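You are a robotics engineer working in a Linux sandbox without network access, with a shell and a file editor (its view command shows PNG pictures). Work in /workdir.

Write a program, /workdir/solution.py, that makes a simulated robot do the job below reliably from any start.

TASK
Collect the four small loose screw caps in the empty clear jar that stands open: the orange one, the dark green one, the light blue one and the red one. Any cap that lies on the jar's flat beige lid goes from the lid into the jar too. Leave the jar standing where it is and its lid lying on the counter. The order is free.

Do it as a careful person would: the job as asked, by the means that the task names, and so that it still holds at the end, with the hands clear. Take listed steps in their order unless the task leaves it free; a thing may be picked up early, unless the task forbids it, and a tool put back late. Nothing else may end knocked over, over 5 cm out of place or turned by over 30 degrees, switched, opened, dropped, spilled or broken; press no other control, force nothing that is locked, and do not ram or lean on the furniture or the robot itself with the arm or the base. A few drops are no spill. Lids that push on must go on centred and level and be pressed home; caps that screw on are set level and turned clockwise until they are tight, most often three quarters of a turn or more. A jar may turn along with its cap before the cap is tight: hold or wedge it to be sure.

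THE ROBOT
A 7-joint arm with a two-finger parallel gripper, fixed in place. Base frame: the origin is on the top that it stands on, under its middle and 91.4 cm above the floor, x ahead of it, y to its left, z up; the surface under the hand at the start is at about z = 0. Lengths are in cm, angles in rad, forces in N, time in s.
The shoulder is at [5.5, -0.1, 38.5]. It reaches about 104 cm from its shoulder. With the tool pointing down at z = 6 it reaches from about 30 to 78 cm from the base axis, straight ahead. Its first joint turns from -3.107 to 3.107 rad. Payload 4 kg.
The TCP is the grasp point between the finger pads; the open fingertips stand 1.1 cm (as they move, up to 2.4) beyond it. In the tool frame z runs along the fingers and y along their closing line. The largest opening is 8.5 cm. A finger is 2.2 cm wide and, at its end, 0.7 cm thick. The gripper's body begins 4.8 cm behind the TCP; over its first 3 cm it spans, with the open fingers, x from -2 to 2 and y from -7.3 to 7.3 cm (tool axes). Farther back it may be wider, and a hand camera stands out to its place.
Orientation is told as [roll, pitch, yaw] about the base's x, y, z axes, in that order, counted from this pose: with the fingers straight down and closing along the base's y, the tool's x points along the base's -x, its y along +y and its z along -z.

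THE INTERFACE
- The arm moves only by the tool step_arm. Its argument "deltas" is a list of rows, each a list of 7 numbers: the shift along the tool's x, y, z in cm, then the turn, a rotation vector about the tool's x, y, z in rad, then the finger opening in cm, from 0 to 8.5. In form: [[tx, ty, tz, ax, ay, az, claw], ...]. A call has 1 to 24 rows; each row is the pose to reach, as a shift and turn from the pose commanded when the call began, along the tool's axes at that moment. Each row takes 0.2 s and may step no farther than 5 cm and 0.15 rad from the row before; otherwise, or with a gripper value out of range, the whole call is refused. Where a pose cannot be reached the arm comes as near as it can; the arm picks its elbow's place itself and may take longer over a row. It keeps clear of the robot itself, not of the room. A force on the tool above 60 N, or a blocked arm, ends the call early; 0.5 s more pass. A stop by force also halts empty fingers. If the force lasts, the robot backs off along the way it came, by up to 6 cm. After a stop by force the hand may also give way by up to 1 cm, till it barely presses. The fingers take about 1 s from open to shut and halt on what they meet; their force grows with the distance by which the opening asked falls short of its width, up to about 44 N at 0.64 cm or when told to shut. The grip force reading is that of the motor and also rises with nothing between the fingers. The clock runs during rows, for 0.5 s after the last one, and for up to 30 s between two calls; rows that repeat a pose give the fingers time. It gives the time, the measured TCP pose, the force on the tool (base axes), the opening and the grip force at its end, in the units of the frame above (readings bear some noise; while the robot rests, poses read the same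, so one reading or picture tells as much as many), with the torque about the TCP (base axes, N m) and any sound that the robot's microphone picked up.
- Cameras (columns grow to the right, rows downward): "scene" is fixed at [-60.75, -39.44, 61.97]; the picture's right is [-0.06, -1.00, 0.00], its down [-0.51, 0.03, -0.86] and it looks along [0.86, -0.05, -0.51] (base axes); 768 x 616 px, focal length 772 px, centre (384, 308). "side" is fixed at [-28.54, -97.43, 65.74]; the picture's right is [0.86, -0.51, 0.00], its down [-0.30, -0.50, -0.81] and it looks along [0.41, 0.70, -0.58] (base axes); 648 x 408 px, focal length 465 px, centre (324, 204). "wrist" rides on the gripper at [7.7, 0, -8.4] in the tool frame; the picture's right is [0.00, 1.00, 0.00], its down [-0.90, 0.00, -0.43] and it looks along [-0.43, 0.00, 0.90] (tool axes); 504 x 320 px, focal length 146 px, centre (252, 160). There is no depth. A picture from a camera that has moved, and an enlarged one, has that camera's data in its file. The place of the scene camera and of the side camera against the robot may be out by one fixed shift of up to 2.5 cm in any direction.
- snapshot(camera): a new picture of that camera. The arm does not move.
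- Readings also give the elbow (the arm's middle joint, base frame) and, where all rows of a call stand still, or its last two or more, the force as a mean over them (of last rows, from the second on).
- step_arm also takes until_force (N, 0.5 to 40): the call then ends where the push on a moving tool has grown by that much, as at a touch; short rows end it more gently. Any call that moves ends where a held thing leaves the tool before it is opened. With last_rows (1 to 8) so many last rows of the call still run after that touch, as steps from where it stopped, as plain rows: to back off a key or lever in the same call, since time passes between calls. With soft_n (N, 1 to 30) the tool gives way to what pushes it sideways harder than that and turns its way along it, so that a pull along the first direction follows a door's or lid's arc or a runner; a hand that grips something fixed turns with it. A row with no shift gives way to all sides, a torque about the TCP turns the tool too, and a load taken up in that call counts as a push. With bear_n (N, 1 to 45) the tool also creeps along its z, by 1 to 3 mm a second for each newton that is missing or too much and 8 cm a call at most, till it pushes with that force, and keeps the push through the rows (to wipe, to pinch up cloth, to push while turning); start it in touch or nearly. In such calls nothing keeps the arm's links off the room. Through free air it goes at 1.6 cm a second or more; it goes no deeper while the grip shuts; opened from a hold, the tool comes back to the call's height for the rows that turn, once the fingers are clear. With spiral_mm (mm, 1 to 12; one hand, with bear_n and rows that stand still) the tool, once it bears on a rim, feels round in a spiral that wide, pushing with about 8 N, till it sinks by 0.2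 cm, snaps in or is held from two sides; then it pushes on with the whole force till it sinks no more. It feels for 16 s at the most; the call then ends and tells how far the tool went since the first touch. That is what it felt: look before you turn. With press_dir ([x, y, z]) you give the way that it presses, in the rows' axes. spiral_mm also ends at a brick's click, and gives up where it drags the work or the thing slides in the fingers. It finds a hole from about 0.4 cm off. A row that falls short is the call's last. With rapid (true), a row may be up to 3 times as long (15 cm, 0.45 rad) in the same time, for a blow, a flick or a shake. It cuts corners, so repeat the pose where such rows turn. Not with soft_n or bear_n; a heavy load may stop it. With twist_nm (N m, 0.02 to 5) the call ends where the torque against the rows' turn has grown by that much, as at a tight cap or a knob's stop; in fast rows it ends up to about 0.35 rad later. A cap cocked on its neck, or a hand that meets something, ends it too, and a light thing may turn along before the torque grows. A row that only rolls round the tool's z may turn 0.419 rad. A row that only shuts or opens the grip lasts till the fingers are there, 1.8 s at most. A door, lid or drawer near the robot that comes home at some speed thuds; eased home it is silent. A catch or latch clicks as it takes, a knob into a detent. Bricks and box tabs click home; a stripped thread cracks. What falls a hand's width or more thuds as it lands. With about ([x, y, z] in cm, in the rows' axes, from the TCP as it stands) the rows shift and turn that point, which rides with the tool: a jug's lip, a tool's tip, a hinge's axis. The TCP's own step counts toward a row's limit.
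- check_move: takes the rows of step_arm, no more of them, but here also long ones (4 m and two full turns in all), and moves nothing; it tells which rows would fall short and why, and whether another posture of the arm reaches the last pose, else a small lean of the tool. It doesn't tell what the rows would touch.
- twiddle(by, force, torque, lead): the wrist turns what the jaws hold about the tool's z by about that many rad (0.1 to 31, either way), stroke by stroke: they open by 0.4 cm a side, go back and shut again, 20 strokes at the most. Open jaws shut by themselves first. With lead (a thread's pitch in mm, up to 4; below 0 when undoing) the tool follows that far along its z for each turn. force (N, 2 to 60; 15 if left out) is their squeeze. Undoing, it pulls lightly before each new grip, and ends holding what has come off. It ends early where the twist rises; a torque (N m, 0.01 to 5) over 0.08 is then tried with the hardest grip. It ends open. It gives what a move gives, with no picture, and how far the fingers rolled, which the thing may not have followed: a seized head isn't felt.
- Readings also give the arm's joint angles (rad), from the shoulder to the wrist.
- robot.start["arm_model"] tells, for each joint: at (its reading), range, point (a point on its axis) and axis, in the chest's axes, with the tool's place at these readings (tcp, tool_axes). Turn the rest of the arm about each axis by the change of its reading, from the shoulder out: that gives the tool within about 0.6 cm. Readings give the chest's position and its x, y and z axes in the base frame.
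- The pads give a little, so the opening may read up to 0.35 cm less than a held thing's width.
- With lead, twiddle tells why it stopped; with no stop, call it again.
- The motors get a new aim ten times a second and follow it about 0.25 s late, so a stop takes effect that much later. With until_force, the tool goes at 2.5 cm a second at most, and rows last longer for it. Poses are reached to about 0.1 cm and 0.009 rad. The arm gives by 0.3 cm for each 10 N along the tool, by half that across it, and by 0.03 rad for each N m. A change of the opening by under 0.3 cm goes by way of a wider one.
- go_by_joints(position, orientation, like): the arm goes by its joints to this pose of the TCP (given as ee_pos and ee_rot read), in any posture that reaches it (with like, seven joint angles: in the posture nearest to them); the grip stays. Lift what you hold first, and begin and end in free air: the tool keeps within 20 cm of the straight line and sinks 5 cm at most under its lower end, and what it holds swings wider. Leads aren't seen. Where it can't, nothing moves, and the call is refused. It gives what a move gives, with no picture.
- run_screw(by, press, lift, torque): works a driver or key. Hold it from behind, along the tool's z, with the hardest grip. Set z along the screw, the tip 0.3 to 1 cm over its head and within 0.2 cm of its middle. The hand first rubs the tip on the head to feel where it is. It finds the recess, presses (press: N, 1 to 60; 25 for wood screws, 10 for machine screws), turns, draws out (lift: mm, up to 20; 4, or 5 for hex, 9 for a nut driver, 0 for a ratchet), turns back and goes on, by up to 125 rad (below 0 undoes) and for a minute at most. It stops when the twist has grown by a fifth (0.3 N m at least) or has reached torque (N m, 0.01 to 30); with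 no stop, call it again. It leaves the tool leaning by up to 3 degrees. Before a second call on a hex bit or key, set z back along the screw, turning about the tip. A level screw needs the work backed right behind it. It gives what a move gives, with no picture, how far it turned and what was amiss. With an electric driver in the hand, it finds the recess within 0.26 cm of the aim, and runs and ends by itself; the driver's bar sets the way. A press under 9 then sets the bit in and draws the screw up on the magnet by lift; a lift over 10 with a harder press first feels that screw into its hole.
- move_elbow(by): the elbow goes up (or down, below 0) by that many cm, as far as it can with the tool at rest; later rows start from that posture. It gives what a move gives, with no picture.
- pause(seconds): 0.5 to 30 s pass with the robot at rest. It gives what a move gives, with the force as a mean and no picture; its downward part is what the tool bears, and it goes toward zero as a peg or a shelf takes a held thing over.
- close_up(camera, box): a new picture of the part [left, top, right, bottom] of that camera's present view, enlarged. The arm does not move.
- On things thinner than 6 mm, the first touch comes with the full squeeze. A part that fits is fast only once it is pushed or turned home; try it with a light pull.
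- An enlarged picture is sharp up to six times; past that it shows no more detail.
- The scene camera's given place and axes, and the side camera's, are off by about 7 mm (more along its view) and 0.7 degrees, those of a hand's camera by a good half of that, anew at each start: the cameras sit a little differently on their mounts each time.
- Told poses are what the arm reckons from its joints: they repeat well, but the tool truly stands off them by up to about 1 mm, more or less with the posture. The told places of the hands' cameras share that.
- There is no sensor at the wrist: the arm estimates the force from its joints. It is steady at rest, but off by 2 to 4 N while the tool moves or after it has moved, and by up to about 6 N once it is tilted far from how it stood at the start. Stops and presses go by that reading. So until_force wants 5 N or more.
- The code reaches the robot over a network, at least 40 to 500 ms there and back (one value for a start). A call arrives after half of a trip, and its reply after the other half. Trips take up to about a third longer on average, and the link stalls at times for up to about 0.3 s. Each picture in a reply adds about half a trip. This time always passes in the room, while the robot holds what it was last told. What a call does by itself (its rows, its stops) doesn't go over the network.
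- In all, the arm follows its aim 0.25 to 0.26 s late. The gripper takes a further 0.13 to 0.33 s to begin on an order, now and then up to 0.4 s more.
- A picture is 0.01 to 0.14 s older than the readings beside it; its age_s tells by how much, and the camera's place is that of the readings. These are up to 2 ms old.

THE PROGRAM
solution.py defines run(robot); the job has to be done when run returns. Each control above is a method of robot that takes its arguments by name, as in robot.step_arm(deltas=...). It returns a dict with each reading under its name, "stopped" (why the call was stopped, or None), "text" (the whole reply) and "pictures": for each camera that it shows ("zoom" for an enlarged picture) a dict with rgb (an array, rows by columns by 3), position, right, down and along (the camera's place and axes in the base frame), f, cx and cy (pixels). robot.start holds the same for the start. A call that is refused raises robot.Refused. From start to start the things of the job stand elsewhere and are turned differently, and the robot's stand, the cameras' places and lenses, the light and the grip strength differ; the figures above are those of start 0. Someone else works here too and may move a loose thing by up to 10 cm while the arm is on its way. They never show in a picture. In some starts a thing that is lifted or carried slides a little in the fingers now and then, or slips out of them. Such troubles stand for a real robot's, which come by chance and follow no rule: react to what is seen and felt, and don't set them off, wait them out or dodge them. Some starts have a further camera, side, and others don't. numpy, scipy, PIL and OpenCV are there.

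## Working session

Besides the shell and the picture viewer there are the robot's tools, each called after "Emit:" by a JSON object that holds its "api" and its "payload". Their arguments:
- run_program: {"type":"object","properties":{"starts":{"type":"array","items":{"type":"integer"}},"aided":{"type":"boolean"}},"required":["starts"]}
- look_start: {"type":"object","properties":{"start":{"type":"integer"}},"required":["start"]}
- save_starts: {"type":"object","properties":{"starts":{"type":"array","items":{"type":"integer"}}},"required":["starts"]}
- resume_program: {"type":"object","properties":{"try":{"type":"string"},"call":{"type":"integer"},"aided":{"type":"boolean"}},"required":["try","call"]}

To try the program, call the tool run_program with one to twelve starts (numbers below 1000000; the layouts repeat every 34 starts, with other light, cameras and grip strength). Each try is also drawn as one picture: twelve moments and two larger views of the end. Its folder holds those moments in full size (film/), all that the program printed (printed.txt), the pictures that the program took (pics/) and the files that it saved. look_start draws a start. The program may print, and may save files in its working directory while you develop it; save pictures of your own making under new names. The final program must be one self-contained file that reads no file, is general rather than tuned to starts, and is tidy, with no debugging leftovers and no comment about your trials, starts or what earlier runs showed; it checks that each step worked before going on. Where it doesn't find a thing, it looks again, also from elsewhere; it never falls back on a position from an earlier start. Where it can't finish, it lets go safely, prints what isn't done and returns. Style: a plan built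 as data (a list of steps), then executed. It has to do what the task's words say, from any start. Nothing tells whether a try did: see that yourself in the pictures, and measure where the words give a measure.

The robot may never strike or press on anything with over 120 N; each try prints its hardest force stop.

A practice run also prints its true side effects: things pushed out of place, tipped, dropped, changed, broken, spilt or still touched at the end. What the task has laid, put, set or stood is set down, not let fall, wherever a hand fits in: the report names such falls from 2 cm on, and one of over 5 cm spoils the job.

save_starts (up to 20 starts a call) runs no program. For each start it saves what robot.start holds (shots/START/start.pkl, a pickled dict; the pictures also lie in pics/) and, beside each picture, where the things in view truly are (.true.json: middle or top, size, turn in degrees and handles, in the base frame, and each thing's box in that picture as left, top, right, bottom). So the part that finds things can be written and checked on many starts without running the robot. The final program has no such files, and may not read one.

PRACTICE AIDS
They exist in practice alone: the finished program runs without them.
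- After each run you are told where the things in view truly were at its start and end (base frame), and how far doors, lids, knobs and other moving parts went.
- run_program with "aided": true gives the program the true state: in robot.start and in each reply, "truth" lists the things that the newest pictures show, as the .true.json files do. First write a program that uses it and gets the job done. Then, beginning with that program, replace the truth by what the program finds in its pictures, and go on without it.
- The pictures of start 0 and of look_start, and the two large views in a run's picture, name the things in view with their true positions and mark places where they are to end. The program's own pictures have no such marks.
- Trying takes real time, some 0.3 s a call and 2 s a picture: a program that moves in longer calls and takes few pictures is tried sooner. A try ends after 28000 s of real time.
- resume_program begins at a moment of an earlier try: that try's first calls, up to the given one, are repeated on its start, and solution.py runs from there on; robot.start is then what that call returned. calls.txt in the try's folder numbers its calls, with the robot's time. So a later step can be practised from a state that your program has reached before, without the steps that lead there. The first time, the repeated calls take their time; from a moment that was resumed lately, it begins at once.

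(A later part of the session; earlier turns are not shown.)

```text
2] F [0.2, 1.0, 1.2] open 2.65 36.4 el [34.01, -28.4, 52.1] None []
odd {'name': 'kitchen scale', 'centre': [23.0, -52.0, 0.9], 'size': [17.0, 22.0, 1.8], 'yaw': -90.0, 'tilt': 0, 'foot_top_z': [0.0, 1.8]}
odd {'name': 'bread board', 'centre': [17.0, -72.0, 0.6], 'size': [17.0, 19.0, 1.2], 'yaw': -90.0, 'tilt': 0, 'foot_top_z': [0.0, 1.2]}
odd {'name': 'kettle', 'centre': [33.0, -26.4, 11.4], 'size': [21.9, 15.6, 19.6], 'yaw': -90.0, 'tilt': 0, 'foot_top_z': [1.6, 21.2], 'handles': [[33.0, -35.7, 12.9]]}
odd {'name': 'lid', 'centre': [41.5, -45.0, 15.4], 'size': [7.7, 7.6, 1.5], 'yaw': -90.0, 'tilt': 0, 'foot_top_z': [14.7, 16.2]}
odd {'name': 'jar of rice', 'centre': [41.5, -45.0, 7.9], 'size': [9.0, 9.0, 15.8], 'yaw': -90.0, 'tilt': 0, 'foot_top_z': [0.0, 15.8]}
carry 134.1 [0.98, -47.01, 22.19] F [0.2, 0.9, 1.1] open 2.65 37.3 el [28.91, -33.6, 49.19] None []
   slid [0.   0.   0.05] 0
open 138.5 [0.96, -47.05, 18.55] F [1.1, -0.9, -0.3] open 3.85 0.0 el [29.51, -33.89, 46.9] None ['heard: thud']
odd {'name': 'kitchen scale', 'centre': [23.0, -52.0, 0.9], 'size': [17.0, 22.0, 1.8], 'yaw': -90.0, 'tilt': 0, 'foot_top_z': [0.0, 1.8]}
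odd {'name': 'kettle', 'centre': [33.0, -26.4, 11.4], 'size': [21.9, 15.6, 19.6], 'yaw': -90.0, 'tilt': 0, 'foot_top_z': [1.6, 21.2], 'handles': [[33.0, -35.7, 12.9]]}
odd {'name': 'lid', 'centre': [41.5, -45.0, 15.4], 'size': [7.7, 7.6, 1.5], 'yaw': -90.0, 'tilt': 0, 'foot_top_z': [14.7, 16.2]}
odd {'name': 'jar of rice', 'centre': [41.5, -45.0, 7.9], 'size': [9.0, 9.0, 15.8], 'yaw': -90.0, 'tilt': 0, 'foot_top_z': [0.0, 15.8]}
odd {'name': 'bread board', 'centre': [17.0, -72.0, 0.6], 'size': [17.0, 19.0, 1.2], 'yaw': -90.0, 'tilt': 0, 'foot_top_z': [0.0, 1.2]}
odd {'name': 'kettle base', 'centre': [33.0, -23.2, 1.2], 'size': [17.9, 17.9, 2.3], 'yaw': -90.0, 'tilt': 0, 'foot_top_z': [0.0, 2.3]}
   in jar [ 2.8 -0.9 -4.9] 97
odd {'name': 'kitchen scale', 'centre': [23.0, -52.0, 0.9], 'size': [17.0, 22.0, 1.8], 'yaw': -90.0, 'tilt': 0, 'foot_top_z': [0.0, 1.8]}
odd {'name': 'kettle', 'centre': [33.0, -26.4, 11.4], 'size': [21.9, 15.6, 19.6], 'yaw': -90.0, 'tilt': 0, 'foot_top_z': [1.6, 21.2], 'handles': [[33.0, -35.7, 12.9]]}
odd {'name': 'kitchen scale', 'centre': [23.0, -52.0, 0.9], 'size': [17.0, 22.0, 1.8], 'yaw': -90.0, 'tilt': 0, 'foot_top_z': [0.0, 1.8]}
odd {'name': 'kettle', 'centre': [33.0, -26.4, 11.4], 'size': [21.9, 15.6, 19.6], 'yaw': -90.0, 'tilt': 0, 'foot_top_z': [1.6, 21.2], 'handles': [[33.0, -35.7, 12.9]]}

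start 6: the program ran to its end; ended at 133 s after 74 calls; force stops 0; side effects: none; picture: runs/009_start6/film.png
truly, at the start (base frame, cm): orange bottle cap middle [3.0, -37.0, 2.3], turned -90.0 degrees; clear jar middle [1.0, -52.0, 7.9], turned -90.0 degrees; lid middle [3.0, -33.2, 2.3], turned -90.0 degrees; lid middle [-6.0, -42.0, 0.9], turned -90.0 degrees; lid middle [0.0, -64.0, 1.4], turned -90.0 degrees
truly, at the end (base frame, cm): orange bottle cap middle [2.2, -51.0, 3.7], turned -36.0 degrees; clear jar middle [1.0, -52.0, 7.9], turned -90.0 degrees; lid middle [2.7, -50.3, 3.8], turned -36.0 degrees; lid middle [1.5, -51.2, 1.3], turned -88.0 degrees; lid middle [-0.6, -54.0, 2.2], turned -36.0 degrees; lid middle [3.0, -35.0, 0.7], turned -90.0 degrees; kettle switch middle [23.3, -33.8, 3.8], turned to 0.0 degrees (shut 0.0, open 14.0); kettle lid middle [33.1, -28.5, 21.5], turned to -0.0 degrees (shut 0.0, open 82.0); kitchen scale tare button middle [14.4, -62.5, 1.9], slid to -0.0 (shut 0.0, open 0.2); kitchen scale middle [23.0, -57.0, 0.9], turned -90.0 degrees; kettle middle [33.0, -31.3, 11.4], turned -90.0 degrees; lid middle [41.5, -50.0, 15.4], turned -90.0 degrees
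truly, parts that move: kettle lid turns from 0 (shut) to 82 (open) degrees: -0 at the start, -0 to -0 on the way, -0 at the end; kettle switch turns from 0 (shut) to 14 (open) degrees: 0 at the start, 0 to 0 on the way, 0 at the end; kitchen scale tare button slides from 0 (shut) to 2 (open) mm: -0 at the start, -0 to -0 on the way, -0 at the end; toaster browning dial turns from 0 (shut) to 250 (open) degrees: 100 at the start, 100 to 100 on the way, 100 at the end; plate drawer slides from 0 (shut) to 450 (open) mm: 0 at the start, 0 to 0 on the way, 0 at the end
d {'name': 'lid', 'centre': [41.5, -50.0, 15.4], 'size': [7.7, 7.6, 1.5], 'yaw': -90.0, 'tilt': 0, 'foot_top_z': [14.7, 16.2]}
odd {'name': 'oil bottle', 'centre': [40.9, -60.2, 10.9], 'size': [6.0, 6.0, 21.8], 'yaw': -84.0, 'tilt': 0, 'foot_top_z': [0.0, 21.8]}
odd {'name': 'jar of rice', 'centre': [41.5, -50.0, 7.9], 'size': [9.0, 9.0, 15.8], 'yaw': -90.0, 'tilt': 0, 'foot_top_z': [0.0, 15.8]}
carry 122.5 [1.02, -51.96, 22.16] F [0.2, 0.0, 0.1] open 2.64 35.4 el [-3.2, -26.02, 70.31] None []
   slid [-0.03 -0.07 -0.06] 0
open 127.0 [1.04, -52.02, 18.51] F [2.3, -0.5, 0.2] open 3.84 0.1 el [-3.9, -27.53, 68.69] None ['heard: thud']
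  MOVED check orange cap 130.1 dark green cap [  2.5 -49.7   3.9] [  2.7 -50.3   3.8] 89 tcp [  7.71 -48.08  24.37]
odd {'name': 'kitchen scale', 'centre': [23.0, -57.0, 0.9], 'size': [17.0, 22.0, 1.8], 'yaw': -90.0, 'tilt': 0, 'foot_top_z': [0.0, 1.8]}
odd {'name': 'kettle', 'centre': [33.0, -31.3, 11.4], 'size': [21.9, 15.6, 19.6], 'yaw': -90.0, 'tilt': 0, 'foot_top_z': [1.6, 21.2], 'handles': [[33.0, -40.7, 12.9]]}
odd {'name': 'lid', 'centre': [41.5, -50.0, 15.4], 'size': [7.7, 7.6, 1.5], 'yaw': -90.0, 'tilt': 0, 'foot_top_z': [14.7, 16.2]}
odd {'name': 'jar of rice', 'centre': [41.5, -50.0, 7.9], 'size': [9.0, 9.0, 15.8], 'yaw': -90.0, 'tilt': 0, 'foot_top_z': [0.0, 15.8]}
odd {'name': 'oil bottle', 'centre': [40.9, -60.2, 10.9], 'size': [6.0, 6.0, 21.8], 'yaw': -84.0, 'tilt': 0, 'foot_top_z': [0.0, 21.8]}
odd {'name': 'bread board', 'centre': [17.0, -77.0, 0.6], 'size': [17.0, 19.0, 1.2], 'yaw': -90.0, 'tilt': 0, 'foot_top_z': [0.0, 1.2]}
   in jar [ 1.2  1.  -4.2] 89
odd {'name': 'kitchen scale', 'centre': [23.0, -57.0, 0.9], 'size': [17.0, 22.0, 1.8], 'yaw': -90.0, 'tilt': 0, 'foot_top_z': [0.0, 1.8]}
odd {'name': 'kettle', 'centre': [33.0, -31.3, 11.4], 'size': [21.9, 15.6, 19.6], 'yaw': -90.0, 'tilt': 0, 'foot_top_z': [1.6, 21.2], 'handles': [[33.0, -40.7, 12.9]]}
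odd {'name': 'lid', 'centre': [41.5, -50.0, 15.4], 'size': [7.7, 7.6, 1.5], 'yaw': -90.0, 'tilt': 0, 'foot_top_z': [14.7, 16.2]}
odd {'name': 'kitchen scale', 'centre': [23.0, -57.0, 0.9], 'size': [17.0, 22.0, 1.8], 'yaw': -90.0, 'tilt': 0, 'foot_top_z': [0.0, 1.8]}
odd {'name': 'kettle', 'centre': [33.0, -31.3, 11.4], 'size': [21.9, 15.6, 19.6], 'yaw': -90.0, 'tilt': 0, 'foot_top_z': [1.6, 21.2], 'handles': [[33.0, -40.7, 12.9]]}
odd {'name': 'lid', 'centre': [41.5, -50.0, 15.4], 'size': [7.7, 7.6, 1.5], 'yaw': -90.0, 'tilt': 0, 'foot_top_z': [14.7, 16.2]}

start 7: the program ran to its end; ended at 127 s after 79 calls; force stops 0; side effects: none; picture: runs/009_start7/film.png
truly, at the start (base frame, cm): orange bottle cap middle [3.0, -42.0, 2.3], turned -90.0 degrees; clear jar middle [1.0, -57.0, 7.9], turned -90.0 degrees; lid middle [3.0, -38.2, 2.3], turned -90.0 degrees; lid middle [-6.0, -47.0, 0.9], turned -90.0 degrees; lid middle [0.0, -69.0, 1.4], turned -90.0 degrees; kettle lid middle [33.0, -33.6, 21.5], turned to -0.0 degrees (shut 0.0, open 82.0); kettle base plug middle [48.8, -24.0, 21.6], turned -90.0 degrees; lid middle [41.5, -55.0, 15.4], turned -90.0 degrees; kettle middle [33.0, -36.4, 11.4], turned -90.0 degrees; lid middle [40.0, -13.0, 13.4], turned -90.0 degrees; kettle base cord middle [46.4, -24.6, 6.8]; jar of rice middle [41.5, -55.0, 7.9], turned -90.0 degrees; kettle switch middle [23.3, -38.8, 3.8], turned to 0.0 degrees (shut 0.0, open 14.0); kettle base middle [33.0, -33.2, 1.2], turned -90.0 degrees; jar of ground coffee middle [40.0, -13.0, 6.9], turned -90.0 degrees; oil bottle middle [43.5, -64.7, 10.9], turned -90.0 degrees
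truly, at the end (base frame, cm): orange bottle cap middle [0.8, -56.5, 7.4], turned -91.0 degrees; clear jar middle [1.0, -57.0, 7.9], turned -90.0 degrees; lid middle [1.0, -56.9, 5.8], turned -89.0 degrees; lid middle [1.0, -57.1, 1.3], turned -89.0 degrees; lid middle [1.0, -56.9, 3.6], turned -93.0 degrees; lid middle [3.0, -40.0, 0.7], turned -90.0 degrees; kitchen scale tare button middle [14.4, -67.5, 1.9], slid to -0.0 (shut 0.0, open 0.2); kettle lid middle [33.0, -33.6, 21.5], turned to -0.0 degrees (shut 0.0, open 82.0); kettle switch middle [23.3, -38.8, 3.8], turned to 0.0 degrees (shut 0.0, open 14.0); kitchen scale middle [23.0, -62.0, 0.9], turned -90.0 degrees; kettle middle [33.0, -36.4, 11.4], turned -90.0 degrees
truly, parts that move: kettle lid turns from 0 (shut) to 82 (open) degrees: -0 at the start, -0 to -0 on the way, -0 at the end; kettle switch turns from 0 (shut) to 14 (open) degrees: 0 at the start, 0 to 0 on the way, 0 at the end; kitchen scale tare button slides from 0 (shut) to 2 (open) mm: -0 at the start, -0 to -0 on the way, -0 at the end; toaster cancel button slides from 0 (shut) to 2 (open) mm: -0 at the start, -0 to -0 on the way, -0 at the end; toaster browning dial turns from 0 (shut) to 250 (open) degrees: 100 at the start, 100 to 100 on the way, 100 at the end
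22.34] F [-0.1, -0.4, -0.6] open 2.62 31.6 el [32.1, -30.7, 50.58] None []
odd {'name': 'kitchen scale', 'centre': [23.0, -62.0, 0.9], 'size': [17.0, 22.0, 1.8], 'yaw': -90.0, 'tilt': 0, 'foot_top_z': [0.0, 1.8]}
odd {'name': 'bread board', 'centre': [17.0, -82.0, 0.6], 'size': [17.0, 19.0, 1.2], 'yaw': -90.0, 'tilt': 0, 'foot_top_z': [0.0, 1.2]}
odd {'name': 'kettle', 'centre': [33.0, -36.4, 11.4], 'size': [21.9, 15.6, 19.6], 'yaw': -90.0, 'tilt': 0, 'foot_top_z': [1.6, 21.2], 'handles': [[33.0, -45.7, 12.9]]}
odd {'name': 'lid', 'centre': [41.5, -55.0, 15.4], 'size': [7.7, 7.6, 1.5], 'yaw': -90.0, 'tilt': 0, 'foot_top_z': [14.7, 16.2]}
odd {'name': 'jar of rice', 'centre': [41.5, -55.0, 7.9], 'size': [9.0, 9.0, 15.8], 'yaw': -90.0, 'tilt': 0, 'foot_top_z': [0.0, 15.8]}
carry 118.9 [1.02, -57.01, 22.29] F [-1.2, -1.9, 1.4] open 2.62 31.5 el [24.41, -36.48, 48.68] None []
   slid [-0.05  0.    0.  ] 1
open 122.6 [1.02, -56.96, 18.42] F [-0.5, -1.4, 3.2] open 3.85 0.0 el [24.89, -36.82, 46.38] None []
odd {'name': 'kitchen scale', 'centre': [23.0, -62.0, 0.9], 'size': [17.0, 22.0, 1.8], 'yaw': -90.0, 'tilt': 0, 'foot_top_z': [0.0, 1.8]}
odd {'name': 'kettle', 'centre': [33.0, -36.4, 11.4], 'size': [21.9, 15.6, 19.6], 'yaw': -90.0, 'tilt': 0, 'foot_top_z': [1.6, 21.2], 'handles': [[33.0, -45.7, 12.9]]}
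odd {'name': 'lid', 'centre': [41.5, -55.0, 15.4], 'size': [7.7, 7.6, 1.5], 'yaw': -90.0, 'tilt': 0, 'foot_top_z': [14.7, 16.2]}
odd {'name': 'jar of rice', 'centre': [41.5, -55.0, 7.9], 'size': [9.0, 9.0, 15.8], 'yaw': -90.0, 'tilt': 0, 'foot_top_z': [0.0, 15.8]}
odd {'name': 'bread board', 'centre': [17.0, -82.0, 0.6], 'size': [17.0, 19.0, 1.2], 'yaw': -90.0, 'tilt': 0, 'foot_top_z': [0.0, 1.2]}
odd {'name': 'kettle base', 'centre': [33.0, -33.2, 1.2], 'size': [17.9, 17.9, 2.3], 'yaw': -90.0, 'tilt': 0, 'foot_top_z': [0.0, 2.3]}
   in jar [-0.2  0.5 -0.5] 0
odd {'name': 'kitchen scale', 'centre': [23.0, -62.0, 0.9], 'size': [17.0, 22.0, 1.8], 'yaw': -90.0, 'tilt': 0, 'foot_top_z': [0.0, 1.8]}
odd {'name': 'kettle', 'centre': [33.0, -36.4, 11.4], 'size': [21.9, 15.6, 19.6], 'yaw': -90.0, 'tilt': 0, 'foot_top_z': [1.6, 21.2], 'handles': [[33.0, -45.7, 12.9]]}
odd {'name': 'kitchen scale', 'centre': [23.0, -62.0, 0.9], 'size': [17.0, 22.0, 1.8], 'yaw': -90.0, 'tilt': 0, 'foot_top_z': [0.0, 1.8]}
odd {'name': 'kettle', 'centre': [33.0, -36.4, 11.4], 'size': [21.9, 15.6, 19.6], 'yaw': -90.0, 'tilt': 0, 'foot_top_z': [1.6, 21.2], 'handles': [[33.0, -45.7, 12.9]]}

start 8: the program ran to its end; ended at 168 s after 79 calls; force stops 0; side effects: none; picture: runs/009_start8/film.png
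truly, at the start (base frame, cm): orange bottle cap middle [3.0, -37.0, 2.3], turned -90.0 degrees; clear jar middle [1.0, -52.0, 7.9], turned -90.0 degrees; lid middle [3.0, -33.2, 2.3], turned -90.0 degrees; lid middle [-6.0, -42.0, 0.9], turned -90.0 degrees; lid middle [0.0, -64.0, 1.4], turned -90.0 degrees; kettle lid middle [33.0, -28.6, 21.5], turned to -0.0 degrees (shut 0.0, open 82.0); lid middle [41.5, -50.0, 15.4], turned -90.0 degrees; kettle base plug middle [48.8, -19.0, 21.6], turned -90.0 degrees; jar of rice middle [41.5, -50.0, 7.9], turned -90.0 degrees; kettle middle [33.0, -31.4, 11.4], turned -90.0 degrees; oil bottle middle [40.8, -60.6, 10.9], turned 41.0 degrees; kettle switch middle [23.3, -33.8, 3.8], turned to 0.0 degrees (shut 0.0, open 14.0); kettle base cord middle [46.4, -19.6, 6.8]; kettle base middle [33.0, -28.2, 1.2], turned -90.0 degrees; lid middle [40.0, -8.0, 13.4], turned -90.0 degrees; kitchen scale middle [23.0, -57.0, 0.9], turned -90.0 degrees
truly, at the end (base frame, cm): orange bottle cap middle [0.7, -51.4, 7.4], turned -93.0 degrees; clear jar middle [1.0, -52.0, 7.9], turned -90.0 degrees; lid middle [0.9, -51.9, 5.8], turned -89.0 degrees; lid middle [1.0, -51.7, 1.3], turned -90.0 degrees; lid middle [0.8, -51.8, 3.6], turned -92.0 degrees; lid middle [3.0, -35.0, 0.7], turned -90.0 degrees; kettle lid middle [33.0, -28.6, 21.5], turned to -0.0 degrees (shut 0.0, open 82.0); kettle switch middle [23.3, -33.8, 3.8], turned to 0.0 degrees (shut 0.0, open 14.0); kitchen scale tare button middle [14.4, -62.5, 1.9], slid to -0.0 (shut 0.0, open 0.2); kitchen scale middle [23.0, -57.0, 0.9], turned -90.0 degrees; kettle middle [33.0, -31.4, 11.4], turned -90.0 degrees; lid middle [41.5, -50.0, 15.4], turned -90.0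 degrees
truly, parts that move: kettle lid turns from 0 (shut) to 82 (open) degrees: -0 at the start, -0 to -0 on the way, -0 at the end; kettle switch turns from 0 (shut) to 14 (open) degrees: 0 at the start, 0 to 0 on the way, 0 at the end; kitchen scale tare button slides from 0 (shut) to 2 (open) mm: -0 at the start, -0 to -0 on the way, -0 at the end; toaster browning dial turns from 0 (shut) to 250 (open) degrees: 100 at the start, 100 to 100 on the way, 100 at the end
.4], 'size': [21.9, 15.6, 19.6], 'yaw': -90.0, 'tilt': 0, 'foot_top_z': [1.6, 21.2], 'handles': [[33.0, -40.7, 12.9]]}
odd {'name': 'lid', 'centre': [41.5, -50.0, 15.4], 'size': [7.7, 7.6, 1.5], 'yaw': -90.0, 'tilt': 0, 'foot_top_z': [14.7, 16.2]}
odd {'name': 'oil bottle', 'centre': [40.8, -60.6, 10.9], 'size': [6.0, 6.0, 21.8], 'yaw': 41.0, 'tilt': 0, 'foot_top_z': [0.0, 21.8]}
odd {'name': 'jar of rice', 'centre': [41.5, -50.0, 7.9], 'size': [9.0, 9.0, 15.8], 'yaw': -90.0, 'tilt': 0, 'foot_top_z': [0.0, 15.8]}
carry 154.4 [1.07, -52.05, 22.26] F [0.2, 0.5, 1.2] open 2.64 26.1 el [26.99, -34.69, 49.6] None []
   slid [0.02 0.09 0.02] 0
open 159.7 [1.02, -51.93, 18.52] F [-0.8, -1.3, 1.8] open 3.84 0.0 el [27.5, -35.11, 47.41] None ['heard: thud']
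odd {'name': 'kitchen scale', 'centre': [23.0, -57.0, 0.9], 'size': [17.0, 22.0, 1.8], 'yaw': -90.0, 'tilt': 0, 'foot_top_z': [0.0, 1.8]}
odd {'name': 'kettle', 'centre': [33.0, -31.4, 11.4], 'size': [21.9, 15.6, 19.6], 'yaw': -90.0, 'tilt': 0, 'foot_top_z': [1.6, 21.2], 'handles': [[33.0, -40.7, 12.9]]}
odd {'name': 'lid', 'centre': [41.5, -50.0, 15.4], 'size': [7.7, 7.6, 1.5], 'yaw': -90.0, 'tilt': 0, 'foot_top_z': [14.7, 16.2]}
odd {'name': 'jar of rice', 'centre': [41.5, -50.0, 7.9], 'size': [9.0, 9.0, 15.8], 'yaw': -90.0, 'tilt': 0, 'foot_top_z': [0.0, 15.8]}
odd {'name': 'bread board', 'centre': [17.0, -77.0, 0.6], 'size': [17.0, 19.0, 1.2], 'yaw': -90.0, 'tilt': 0, 'foot_top_z': [0.0, 1.2]}
odd {'name': 'oil bottle', 'centre': [40.8, -60.6, 10.9], 'size': [6.0, 6.0, 21.8], 'yaw': 41.0, 'tilt': 0, 'foot_top_z': [0.0, 21.8]}
   in jar [-0.3  0.6 -0.5] 0
odd {'name': 'kitchen scale', 'centre': [23.0, -57.0, 0.9], 'size': [17.0, 22.0, 1.8], 'yaw': -90.0, 'tilt': 0, 'foot_top_z': [0.0, 1.8]}
odd {'name': 'kettle', 'centre': [33.0, -31.4, 11.4], 'size': [21.9, 15.6, 19.6], 'yaw': -90.0, 'tilt': 0, 'foot_top_z': [1.6, 21.2], 'handles': [[33.0, -40.7, 12.9]]}
odd {'name': 'lid', 'centre': [41.5, -50.0, 15.4], 'size': [7.7, 7.6, 1.5], 'yaw': -90.0, 'tilt': 0, 'foot_top_z': [14.7, 16.2]}
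odd {'name': 'kitchen scale', 'centre': [23.0, -57.0, 0.9], 'size': [17.0, 22.0, 1.8], 'yaw': -90.0, 'tilt': 0, 'foot_top_z': [0.0, 1.8]}
odd {'name': 'kettle', 'centre': [33.0, -31.4, 11.4], 'size': [21.9, 15.6, 19.6], 'yaw': -90.0, 'tilt': 0, 'foot_top_z': [1.6, 21.2], 'handles': [[33.0, -40.7, 12.9]]}
odd {'name': 'lid', 'centre': [41.5, -50.0, 15.4], 'size': [7.7, 7.6, 1.5], 'yaw': -90.0, 'tilt': 0, 'foot_top_z': [14.7, 16.2]}

start 11: the program ran to its end; ended at 114 s after 74 calls; force stops 0; side effects: none; picture: runs/009_start11/film.png
truly, at the start (base frame, cm): orange bottle cap middle [3.0, -32.0, 2.3], turned -90.0 degrees; clear jar middle [1.0, -47.0, 7.9], turned -90.0 degrees; lid middle [3.0, -28.2, 2.3], turned -90.0 degrees; lid middle [-6.0, -37.0, 0.9], turned -90.0 degrees; lid middle [0.0, -59.0, 1.4], turned -90.0 degrees; kettle lid middle [33.0, -23.6, 21.5], turned to -0.0 degrees (shut 0.0, open 82.0); lid middle [41.5, -45.0, 15.4], turned -90.0 degrees; kitchen scale tare button middle [14.4, -57.5, 1.9], slid to -0.0 (shut 0.0, open 0.2); kettle switch middle [23.3, -28.8, 3.8], turned to 0.0 degrees (shut 0.0, open 14.0); kitchen scale middle [23.0, -52.0, 0.9], turned -90.0 degrees; kettle middle [33.0, -26.4, 11.4], turned -90.0 degrees
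truly, at the end (base frame, cm): orange bottle cap middle [1.1, -47.3, 7.4], turned -91.0 degrees; clear jar middle [1.0, -47.0, 7.9], turned -90.0 degrees; lid middle [2.0, -47.1, 5.8], turned -86.0 degrees; lid middle [1.0, -46.9, 1.3], turned -88.0 degrees; lid middle [1.4, -47.0, 3.6], turned -92.0 degrees; lid middle [3.0, -30.0, 0.7], turned -90.0 degrees; kettle lid middle [33.0, -23.6, 21.5], turned to -0.0 degrees (shut 0.0, open 82.0); kettle switch middle [23.3, -28.8, 3.8], turned to 0.0 degrees (shut 0.0, open 14.0); kitchen scale tare button middle [14.4, -57.5, 1.9], slid to -0.0 (shut 0.0, open 0.2); kitchen scale middle [23.0, -52.0, 0.9], turned -90.0 degrees; kettle middle [33.0, -26.4, 11.4], turned -90.0 degrees; lid middle [41.5, -45.0, 15.4], turned -90.0 degrees
truly, parts that move: kettle lid turns from 0 (shut) to 82 (open) degrees: -0 at the start, -0 to -0 on the way, -0 at the end; kitchen scale tare button slides from 0 (shut) to 2 (open) mm: -0 at the start, -0 to -0 on the way, -0 at the end; kettle switch turns from 0 (shut) to 14 (open) degrees: 0 at the start, 0 to 0 on the way, 0 at the end; toaster browning dial turns from 0 (shut) to 250 (open) degrees: 100 at the start, 100 to 100 on the way, 100 at the end; plate drawer slides from 0 (shut) to 450 (open) mm: 0 at the start, 0 to 0 on the way, 0 at the end
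size': [21.9, 15.6, 19.6], 'yaw': -90.0, 'tilt': 0, 'foot_top_z': [1.6, 21.2], 'handles': [[33.0, -35.7, 12.9]]}
odd {'name': 'lid', 'centre': [41.5, -45.0, 15.4], 'size': [7.7, 7.6, 1.5], 'yaw': -90.0, 'tilt': 0, 'foot_top_z': [14.7, 16.2]}
odd {'name': 'jar of rice', 'centre': [41.5, -45.0, 7.9], 'size': [9.0, 9.0, 15.8], 'yaw': -90.0, 'tilt': 0, 'foot_top_z': [0.0, 15.8]}
odd {'name': 'oil bottle', 'centre': [42.6, -57.2, 10.9], 'size': [6.0, 6.0, 21.8], 'yaw': -164.0, 'tilt': 0, 'foot_top_z': [0.0, 21.8]}
carry 105.8 [1.03, -47.11, 22.2] F [-0.6, -0.6, 0.3] open 2.64 24.1 el [-4.49, -22.91, 72.21] None []
   slid [-0.01 -0.06  0.03] 1
open 109.6 [0.98, -46.89, 18.49] F [1.2, 1.1, -0.3] open 3.83 0.0 el [-4.8, -24.6, 70.91] None ['heard: thud']
odd {'name': 'kitchen scale', 'centre': [23.0, -52.0, 0.9], 'size': [17.0, 22.0, 1.8], 'yaw': -90.0, 'tilt': 0, 'foot_top_z': [0.0, 1.8]}
odd {'name': 'kettle', 'centre': [33.0, -26.4, 11.4], 'size': [21.9, 15.6, 19.6], 'yaw': -90.0, 'tilt': 0, 'foot_top_z': [1.6, 21.2], 'handles': [[33.0, -35.7, 12.9]]}
odd {'name': 'lid', 'centre': [41.5, -45.0, 15.4], 'size': [7.7, 7.6, 1.5], 'yaw': -90.0, 'tilt': 0, 'foot_top_z': [14.7, 16.2]}
odd {'name': 'jar of rice', 'centre': [41.5, -45.0, 7.9], 'size': [9.0, 9.0, 15.8], 'yaw': -90.0, 'tilt': 0, 'foot_top_z': [0.0, 15.8]}
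odd {'name': 'bread board', 'centre': [17.0, -72.0, 0.6], 'size': [17.0, 19.0, 1.2], 'yaw': -90.0, 'tilt': 0, 'foot_top_z': [0.0, 1.2]}
odd {'name': 'kettle base', 'centre': [33.0, -23.2, 1.2], 'size': [17.9, 17.9, 2.3], 'yaw': -90.0, 'tilt': 0, 'foot_top_z': [0.0, 2.3]}
   in jar [ 0.1 -0.3 -0.5] 0
odd {'name': 'kitchen scale', 'centre': [23.0, -52.0, 0.9], 'size': [17.0, 22.0, 1.8], 'yaw': -90.0, 'tilt': 0, 'foot_top_z': [0.0, 1.8]}
odd {'name': 'kettle', 'centre': [33.0, -26.4, 11.4], 'size': [21.9, 15.6, 19.6], 'yaw': -90.0, 'tilt': 0, 'foot_top_z': [1.6, 21.2], 'handles': [[33.0, -35.7, 12.9]]}
odd {'name': 'lid', 'centre': [41.5, -45.0, 15.4], 'size': [7.7, 7.6, 1.5], 'yaw': -90.0, 'tilt': 0, 'foot_top_z': [14.7, 16.2]}
odd {'name': 'kitchen scale', 'centre': [23.0, -52.0, 0.9], 'size': [17.0, 22.0, 1.8], 'yaw': -90.0, 'tilt': 0, 'foot_top_z': [0.0, 1.8]}
odd {'name': 'kettle', 'centre': [33.0, -26.4, 11.4], 'size': [21.9, 15.6, 19.6], 'yaw': -90.0, 'tilt': 0, 'foot_top_z': [1.6, 21.2], 'handles': [[33.0, -35.7, 12.9]]}
odd {'name': 'lid', 'centre': [41.5, -45.0, 15.4], 'size': [7.7, 7.6, 1.5], 'yaw': -90.0, 'tilt': 0, 'foot_top_z': [14.7, 16.2]}

start 12: the program ran to its end; ended at 121 s after 74 calls; force stops 0; side effects: none; picture: runs/009_start12/film.png
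truly, at the start (base frame, cm): orange bottle cap middle [3.0, -42.0, 2.3], turned -90.0 degrees; clear jar middle [1.0, -57.0, 7.9], turned -90.0 degrees; lid middle [3.0, -38.2, 2.3], turned -90.0 degrees; lid middle [-6.0, -47.0, 0.9], turned -90.0 degrees; lid middle [0.0, -69.0, 1.4], turned -90.0 degrees; lid middle [3.0, -40.0, 0.8], turned -90.0 degrees; kettle lid middle [33.0, -33.6, 21.5], turned to -0.0 degrees (shut 0.0, open 82.0); kettle switch middle [23.3, -38.8, 3.8], turned to 0.0 degrees (shut 0.0, open 14.0)
truly, at the end (base frame, cm): orange bottle cap middle [2.9, -54.7, 2.7], turned 44.0 degrees; clear jar middle [1.0, -57.0, 7.9], turned -90.0 degrees; lid middle [-1.1, -56.0, 3.8], turned -112.0 degrees; lid middle [0.1, -56.5, 1.3], turned -91.0 degrees; lid middle [3.1, -58.3, 2.2], turned -122.0 degrees; lid middle [3.0, -40.0, 0.7], turned -90.0 degrees; kettle lid middle [33.0, -33.6, 21.5], turned to -0.0 degrees (shut 0.0, open 82.0); kettle switch middle [23.3, -38.8, 3.8], turned to 0.0 degrees (shut 0.0, open 14.0); kitchen scale tare button middle [14.4, -67.5, 1.9], slid to -0.0 (shut 0.0, open 0.2); kitchen scale middle [23.0, -62.0, 0.9], turned -90.0 degrees; kettle middle [33.0, -36.4, 11.4], turned -90.0 degrees; lid middle [41.5, -55.0, 15.4], turned -90.0 degrees
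truly, parts that move: kettle lid turns from 0 (shut) to 82 (open) degrees: -0 at the start, -0 to -0 on the way, -0 at the end; kettle switch turns from 0 (shut) to 14 (open) degrees: 0 at the start, 0 to 0 on the way, 0 at the end; kitchen scale tare button slides from 0 (shut) to 2 (open) mm: -0 at the start, -0 to -0 on the way, -0 at the end; toaster browning dial turns from 0 (shut) to 250 (open) degrees: 100 at the start, 100 to 100 on the way, 100 at the end; plate drawer slides from 0 (shut) to 450 (open) mm: 0 at the start, 0 to 0 on the way, 0 at the end
[33.0, -36.4, 11.4], 'size': [21.9, 15.6, 19.6], 'yaw': -90.0, 'tilt': 0, 'foot_top_z': [1.6, 21.2], 'handles': [[33.0, -45.7, 12.9]]}
odd {'name': 'lid', 'centre': [41.5, -55.0, 15.4], 'size': [7.7, 7.6, 1.5], 'yaw': -90.0, 'tilt': 0, 'foot_top_z': [14.7, 16.2]}
odd {'name': 'jar of rice', 'centre': [41.5, -55.0, 7.9], 'size': [9.0, 9.0, 15.8], 'yaw': -90.0, 'tilt': 0, 'foot_top_z': [0.0, 15.8]}
carry 111.8 [1.04, -57.05, 22.33] F [-0.9, 1.4, -1.7] open 2.64 40.0 el [-5.6, -29.41, 66.29] None []
   slid [0.02 0.05 0.  ] 0
open 115.7 [1.0, -57.0, 18.46] F [-2.1, -0.2, 0.0] open 3.83 0.0 el [-6.31, -30.49, 64.81] None ['heard: thud']
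  MOVED check orange cap 118.4 dark green cap [ -1.5 -55.8   3.9] [ -1.1 -56.    3.8] 89 tcp [  7.79 -53.22  24.24]
odd {'name': 'kitchen scale', 'centre': [23.0, -62.0, 0.9], 'size': [17.0, 22.0, 1.8], 'yaw': -90.0, 'tilt': 0, 'foot_top_z': [0.0, 1.8]}
odd {'name': 'kettle', 'centre': [33.0, -36.4, 11.4], 'size': [21.9, 15.6, 19.6], 'yaw': -90.0, 'tilt': 0, 'foot_top_z': [1.6, 21.2], 'handles': [[33.0, -45.7, 12.9]]}
odd {'name': 'lid', 'centre': [41.5, -55.0, 15.4], 'size': [7.7, 7.6, 1.5], 'yaw': -90.0, 'tilt': 0, 'foot_top_z': [14.7, 16.2]}
odd {'name': 'jar of rice', 'centre': [41.5, -55.0, 7.9], 'size': [9.0, 9.0, 15.8], 'yaw': -90.0, 'tilt': 0, 'foot_top_z': [0.0, 15.8]}
odd {'name': 'bread board', 'centre': [17.0, -82.0, 0.6], 'size': [17.0, 19.0, 1.2], 'yaw': -90.0, 'tilt': 0, 'foot_top_z': [0.0, 1.2]}
odd {'name': 'kettle base', 'centre': [33.0, -33.2, 1.2], 'size': [17.9, 17.9, 2.3], 'yaw': -90.0, 'tilt': 0, 'foot_top_z': [0.0, 2.3]}
   in jar [ 1.9  2.3 -5.2] 84
odd {'name': 'kitchen scale', 'centre': [23.0, -62.0, 0.9], 'size': [17.0, 22.0, 1.8], 'yaw': -90.0, 'tilt': 0, 'foot_top_z': [0.0, 1.8]}
odd {'name': 'kettle', 'centre': [33.0, -36.4, 11.4], 'size': [21.9, 15.6, 19.6], 'yaw': -90.0, 'tilt': 0, 'foot_top_z': [1.6, 21.2], 'handles': [[33.0, -45.7, 12.9]]}
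odd {'name': 'lid', 'centre': [41.5, -55.0, 15.4], 'size': [7.7, 7.6, 1.5], 'yaw': -90.0, 'tilt': 0, 'foot_top_z': [14.7, 16.2]}
odd {'name': 'kitchen scale', 'centre': [23.0, -62.0, 0.9], 'size': [17.0, 22.0, 1.8], 'yaw': -90.0, 'tilt': 0, 'foot_top_z': [0.0, 1.8]}
odd {'name': 'kettle', 'centre': [33.0, -36.4, 11.4], 'size': [21.9, 15.6, 19.6], 'yaw': -90.0, 'tilt': 0, 'foot_top_z': [1.6, 21.2], 'handles': [[33.0, -45.7, 12.9]]}
odd {'name': 'lid', 'centre': [41.5, -55.0, 15.4], 'size': [7.7, 7.6, 1.5], 'yaw': -90.0, 'tilt': 0, 'foot_top_z': [14.7, 16.2]}

start 13: the program ran to its end; ended at 141 s after 76 calls; force stops 0; side effects: none; picture: runs/009_start13/film.png
truly, at the start (base frame, cm): orange bottle cap middle [3.0, -37.0, 2.3], turned -90.0 degrees; clear jar middle [1.0, -52.0, 7.9], turned -90.0 degrees; lid middle [3.0, -33.2, 2.3], turned -90.0 degrees; lid middle [-6.0, -42.0, 0.9], turned -90.0 degrees; lid middle [0.0, -64.0, 1.4], turned -90.0 degrees; kettle lid middle [33.0, -28.6, 21.5], turned to -0.0 degrees (shut 0.0, open 82.0); kettle middle [33.0, -31.4, 11.4], turned -90.0 degrees; kettle switch middle [23.3, -33.8, 3.8], turned to 0.0 degrees (shut 0.0, open 14.0); lid middle [41.5, -50.0, 15.4], turned -90.0 degrees; kettle base plug middle [48.8, -19.0, 21.6], turned -90.0 degrees; lid middle [3.0, -35.0, 0.8], turned -90.0 degrees; kettle base middle [33.0, -28.2, 1.2], turned -90.0 degrees; lid middle [40.0, -8.0, 13.4], turned -90.0 degrees; jar of rice middle [41.5, -50.0, 7.9], turned -90.0 degrees; measuring jug middle [22.0, -5.0, 7.3], turned -70.0 degrees; kitchen scale middle [23.0, -57.0, 0.9], turned -90.0 degrees
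truly, at the end (base frame, cm): orange bottle cap middle [0.9, -52.0, 5.8], turned -94.0 degrees; clear jar middle [1.0, -52.0, 7.9], turned -90.0 degrees; lid middle [-2.0, -52.0, 3.5], turned -92.0 degrees; lid middle [1.0, -51.9, 1.3], turned -88.0 degrees; lid middle [1.0, -52.1, 3.6], turned -93.0 degrees; lid middle [3.0, -35.0, 0.7], turned -90.0 degrees; kettle lid middle [33.0, -28.6, 21.5], turned to -0.0 degrees (shut 0.0, open 82.0); kettle switch middle [23.3, -33.8, 3.8], turned to 0.0 degrees (shut 0.0, open 14.0); kitchen scale tare button middle [14.4, -62.5, 1.9], slid to -0.0 (shut 0.0, open 0.2); kitchen scale middle [23.0, -57.0, 0.9], turned -90.0 degrees; kettle middle [33.0, -31.4, 11.4], turned -90.0 degrees; lid middle [41.5, -50.0, 15.4], turned -90.0 degrees
truly, parts that move: kettle lid turns from 0 (shut) to 82 (open) degrees: -0 at the start, -0 to -0 on the way, -0 at the end; kettle switch turns from 0 (shut) to 14 (open) degrees: 0 at the start, 0 to 0 on the way, 0 at the end; kitchen scale tare button slides from 0 (shut) to 2 (open) mm: -0 at the start, -0 to -0 on the way, -0 at the end; toaster browning dial turns from 0 (shut) to 250 (open) degrees: 100 at the start, 100 to 100 on the way, 100 at the end; plate drawer slides from 0 (shut) to 450 (open) mm: 0 at the start, 0 to 0 on the way, 0 at the end
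size': [21.9, 15.6, 19.6], 'yaw': -90.0, 'tilt': 0, 'foot_top_z': [1.6, 21.2], 'handles': [[33.0, -40.7, 12.9]]}
odd {'name': 'lid', 'centre': [41.5, -50.0, 15.4], 'size': [7.7, 7.6, 1.5], 'yaw': -90.0, 'tilt': 0, 'foot_top_z': [14.7, 16.2]}
odd {'name': 'jar of rice', 'centre': [41.5, -50.0, 7.9], 'size': [9.0, 9.0, 15.8], 'yaw': -90.0, 'tilt': 0, 'foot_top_z': [0.0, 15.8]}
odd {'name': 'oil bottle', 'centre': [41.4, -60.8, 10.9], 'size': [6.0, 6.0, 21.8], 'yaw': -41.0, 'tilt': 0, 'foot_top_z': [0.0, 21.8]}
carry 131.6 [0.94, -51.98, 22.19] F [0.3, 2.4, -1.5] open 2.64 26.6 el [-9.9, -26.19, 67.39] None []
   slid [-0.12 -0.02  0.06] 0
open 135.8 [0.99, -52.0, 18.55] F [-0.4, 2.2, 0.0] open 3.84 0.0 el [-10.31, -27.59, 65.82] None ['heard: thud']
odd {'name': 'kitchen scale', 'centre': [23.0, -57.0, 0.9], 'size': [17.0, 22.0, 1.8], 'yaw': -90.0, 'tilt': 0, 'foot_top_z': [0.0, 1.8]}
odd {'name': 'kettle', 'centre': [33.0, -31.4, 11.4], 'size': [21.9, 15.6, 19.6], 'yaw': -90.0, 'tilt': 0, 'foot_top_z': [1.6, 21.2], 'handles': [[33.0, -40.7, 12.9]]}
odd {'name': 'lid', 'centre': [41.5, -50.0, 15.4], 'size': [7.7, 7.6, 1.5], 'yaw': -90.0, 'tilt': 0, 'foot_top_z': [14.7, 16.2]}
odd {'name': 'jar of rice', 'centre': [41.5, -50.0, 7.9], 'size': [9.0, 9.0, 15.8], 'yaw': -90.0, 'tilt': 0, 'foot_top_z': [0.0, 15.8]}
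odd {'name': 'bread board', 'centre': [17.0, -77.0, 0.6], 'size': [17.0, 19.0, 1.2], 'yaw': -90.0, 'tilt': 0, 'foot_top_z': [0.0, 1.2]}
odd {'name': 'oil bottle', 'centre': [41.4, -60.8, 10.9], 'size': [6.0, 6.0, 21.8], 'yaw': -41.0, 'tilt': 0, 'foot_top_z': [0.0, 21.8]}
   in jar [-0.1  0.  -2.1] 0
odd {'name': 'kitchen scale', 'centre': [23.0, -57.0, 0.9], 'size': [17.0, 22.0, 1.8], 'yaw': -90.0, 'tilt': 0, 'foot_top_z': [0.0, 1.8]}
odd {'name': 'kettle', 'centre': [33.0, -31.4, 11.4], 'size': [21.9, 15.6, 19.6], 'yaw': -90.0, 'tilt': 0, 'foot_top_z': [1.6, 21.2], 'handles': [[33.0, -40.7, 12.9]]}
odd {'name': 'lid', 'centre': [41.5, -50.0, 15.4], 'size': [7.7, 7.6, 1.5], 'yaw': -90.0, 'tilt': 0, 'foot_top_z': [14.7, 16.2]}
odd {'name': 'kitchen scale', 'centre': [23.0, -57.0, 0.9], 'size': [17.0, 22.0, 1.8], 'yaw': -90.0, 'tilt': 0, 'foot_top_z': [0.0, 1.8]}
odd {'name': 'kettle', 'centre': [33.0, -31.4, 11.4], 'size': [21.9, 15.6, 19.6], 'yaw': -90.0, 'tilt': 0, 'foot_top_z': [1.6, 21.2], 'handles': [[33.0, -40.7, 12.9]]}
odd {'name': 'lid', 'centre': [41.5, -50.0, 15.4], 'size': [7.7, 7.6, 1.5], 'yaw': -90.0, 'tilt': 0, 'foot_top_z': [14.7, 16.2]}

start 14: the program ran to its end; ended at 112 s after 73 calls; force stops 0; side effects: none; picture: runs/009_start14/film.png
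truly, at the start (base frame, cm): orange bottle cap middle [3.0, -37.0, 2.3], turned -90.0 degrees; clear jar middle [1.0, -52.0, 7.9], turned -90.0 degrees; lid middle [3.0, -33.2, 2.3], turned -90.0 degrees; lid middle [-6.0, -42.0, 0.9], turned -90.0 degrees; lid middle [0.0, -64.0, 1.4], turned -90.0 degrees; kettle lid middle [33.0, -28.6, 21.5], turned to -0.0 degrees (shut 0.0, open 82.0); kettle middle [33.0, -31.4, 11.4], turned -90.0 degrees; kettle switch middle [23.3, -33.8, 3.8], turned to 0.0 degrees (shut 0.0, open 14.0); lid middle [41.5, -50.0, 15.4], turned -90.0 degrees; lid middle [3.0, -35.0, 0.8], turned -90.0 degrees; kettle base plug middle [48.8, -19.0, 21.6], turned -90.0 degrees; kettle base middle [33.0, -28.2, 1.2], turned -90.0 degrees; lid middle [40.0, -8.0, 13.4], turned -90.0 degrees; jar of rice middle [41.5, -50.0, 7.9], turned -90.0 degrees; measuring jug middle [22.0, -5.0, 7.3], turned -70.0 degrees; kitchen scale middle [23.0, -57.0, 0.9], turned -90.0 degrees
truly, at the end (base frame, cm): orange bottle cap middle [0.8, -52.5, 3.0], turned 44.0 degrees; clear jar middle [1.0, -52.0, 7.9], turned -90.0 degrees; lid middle [0.4, -55.2, 3.7], turned 140.0 degrees; lid middle [1.1, -53.0, 1.3], turned -88.0 degrees; lid middle [1.4, -49.5, 2.2], turned -7.0 degrees; lid middle [3.0, -35.0, 0.7], turned -90.0 degrees; kettle lid middle [33.0, -28.6, 21.5], turned to -0.0 degrees (shut 0.0, open 82.0); kettle switch middle [23.3, -33.8, 3.8], turned to 0.0 degrees (shut 0.0, open 14.0); kitchen scale tare button middle [14.4, -62.5, 1.9], slid to -0.0 (shut 0.0, open 0.2); kitchen scale middle [23.0, -57.0, 0.9], turned -90.0 degrees; kettle middle [33.0, -31.4, 11.4], turned -90.0 degrees; lid middle [41.5, -50.0, 15.4], turned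 -90.0 degrees
truly, parts that move: kettle lid turns from 0 (shut) to 82 (open) degrees: -0 at the start, -0 to -0 on the way, -0 at the end; kettle switch turns from 0 (shut) to 14 (open) degrees: 0 at the start, 0 to 0 on the way, 0 at the end; kitchen scale tare button slides from 0 (shut) to 2 (open) mm: -0 at the start, -0 to -0 on the way, -0 at the end; toaster cancel button slides from 0 (shut) to 2 (open) mm: -0 at the start, -0 to -0 on the way, -0 at the end; toaster browning dial turns from 0 (shut) to 250 (open) degrees: 100 at the start, 100 to 100 on the way, 100 at the end
: [21.9, 15.6, 19.6], 'yaw': -90.0, 'tilt': 0, 'foot_top_z': [1.6, 21.2], 'handles': [[33.0, -40.7, 12.9]]}
odd {'name': 'lid', 'centre': [41.5, -50.0, 15.4], 'size': [7.7, 7.6, 1.5], 'yaw': -90.0, 'tilt': 0, 'foot_top_z': [14.7, 16.2]}
odd {'name': 'oil bottle', 'centre': [39.7, -60.4, 10.9], 'size': [6.0, 6.0, 21.8], 'yaw': -64.0, 'tilt': 0, 'foot_top_z': [0.0, 21.8]}
odd {'name': 'jar of rice', 'centre': [41.5, -50.0, 7.9], 'size': [9.0, 9.0, 15.8], 'yaw': -90.0, 'tilt': 0, 'foot_top_z': [0.0, 15.8]}
carry 103.8 [1.04, -52.02, 22.27] F [0.9, -1.0, -0.5] open 2.63 20.0 el [-3.69, -25.89, 70.22] None []
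   slid [-0.02  0.01 -0.02] 0
open 107.5 [0.97, -51.98, 18.49] F [-0.2, -0.6, 0.0] open 3.85 0.1 el [-4.01, -27.59, 68.59] None ['heard: thud']
odd {'name': 'kitchen scale', 'centre': [23.0, -57.0, 0.9], 'size': [17.0, 22.0, 1.8], 'yaw': -90.0, 'tilt': 0, 'foot_top_z': [0.0, 1.8]}
odd {'name': 'kettle', 'centre': [33.0, -31.4, 11.4], 'size': [21.9, 15.6, 19.6], 'yaw': -90.0, 'tilt': 0, 'foot_top_z': [1.6, 21.2], 'handles': [[33.0, -40.7, 12.9]]}
odd {'name': 'lid', 'centre': [41.5, -50.0, 15.4], 'size': [7.7, 7.6, 1.5], 'yaw': -90.0, 'tilt': 0, 'foot_top_z': [14.7, 16.2]}
odd {'name': 'oil bottle', 'centre': [39.7, -60.4, 10.9], 'size': [6.0, 6.0, 21.8], 'yaw': -64.0, 'tilt': 0, 'foot_top_z': [0.0, 21.8]}
odd {'name': 'jar of rice', 'centre': [41.5, -50.0, 7.9], 'size': [9.0, 9.0, 15.8], 'yaw': -90.0, 'tilt': 0, 'foot_top_z': [0.0, 15.8]}
odd {'name': 'bread board', 'centre': [17.0, -77.0, 0.6], 'size': [17.0, 19.0, 1.2], 'yaw': -90.0, 'tilt': 0, 'foot_top_z': [0.0, 1.2]}
   in jar [-0.2 -0.5 -4.9] 180
odd {'name': 'kitchen scale', 'centre': [23.0, -57.0, 0.9], 'size': [17.0, 22.0, 1.8], 'yaw': -90.0, 'tilt': 0, 'foot_top_z': [0.0, 1.8]}
odd {'name': 'kettle', 'centre': [33.0, -31.4, 11.4], 'size': [21.9, 15.6, 19.6], 'yaw': -90.0, 'tilt': 0, 'foot_top_z': [1.6, 21.2], 'handles': [[33.0, -40.7, 12.9]]}
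odd {'name': 'lid', 'centre': [41.5, -50.0, 15.4], 'size': [7.7, 7.6, 1.5], 'yaw': -90.0, 'tilt': 0, 'foot_top_z': [14.7, 16.2]}
odd {'name': 'kitchen scale', 'centre': [23.0, -57.0, 0.9], 'size': [17.0, 22.0, 1.8], 'yaw': -90.0, 'tilt': 0, 'foot_top_z': [0.0, 1.8]}
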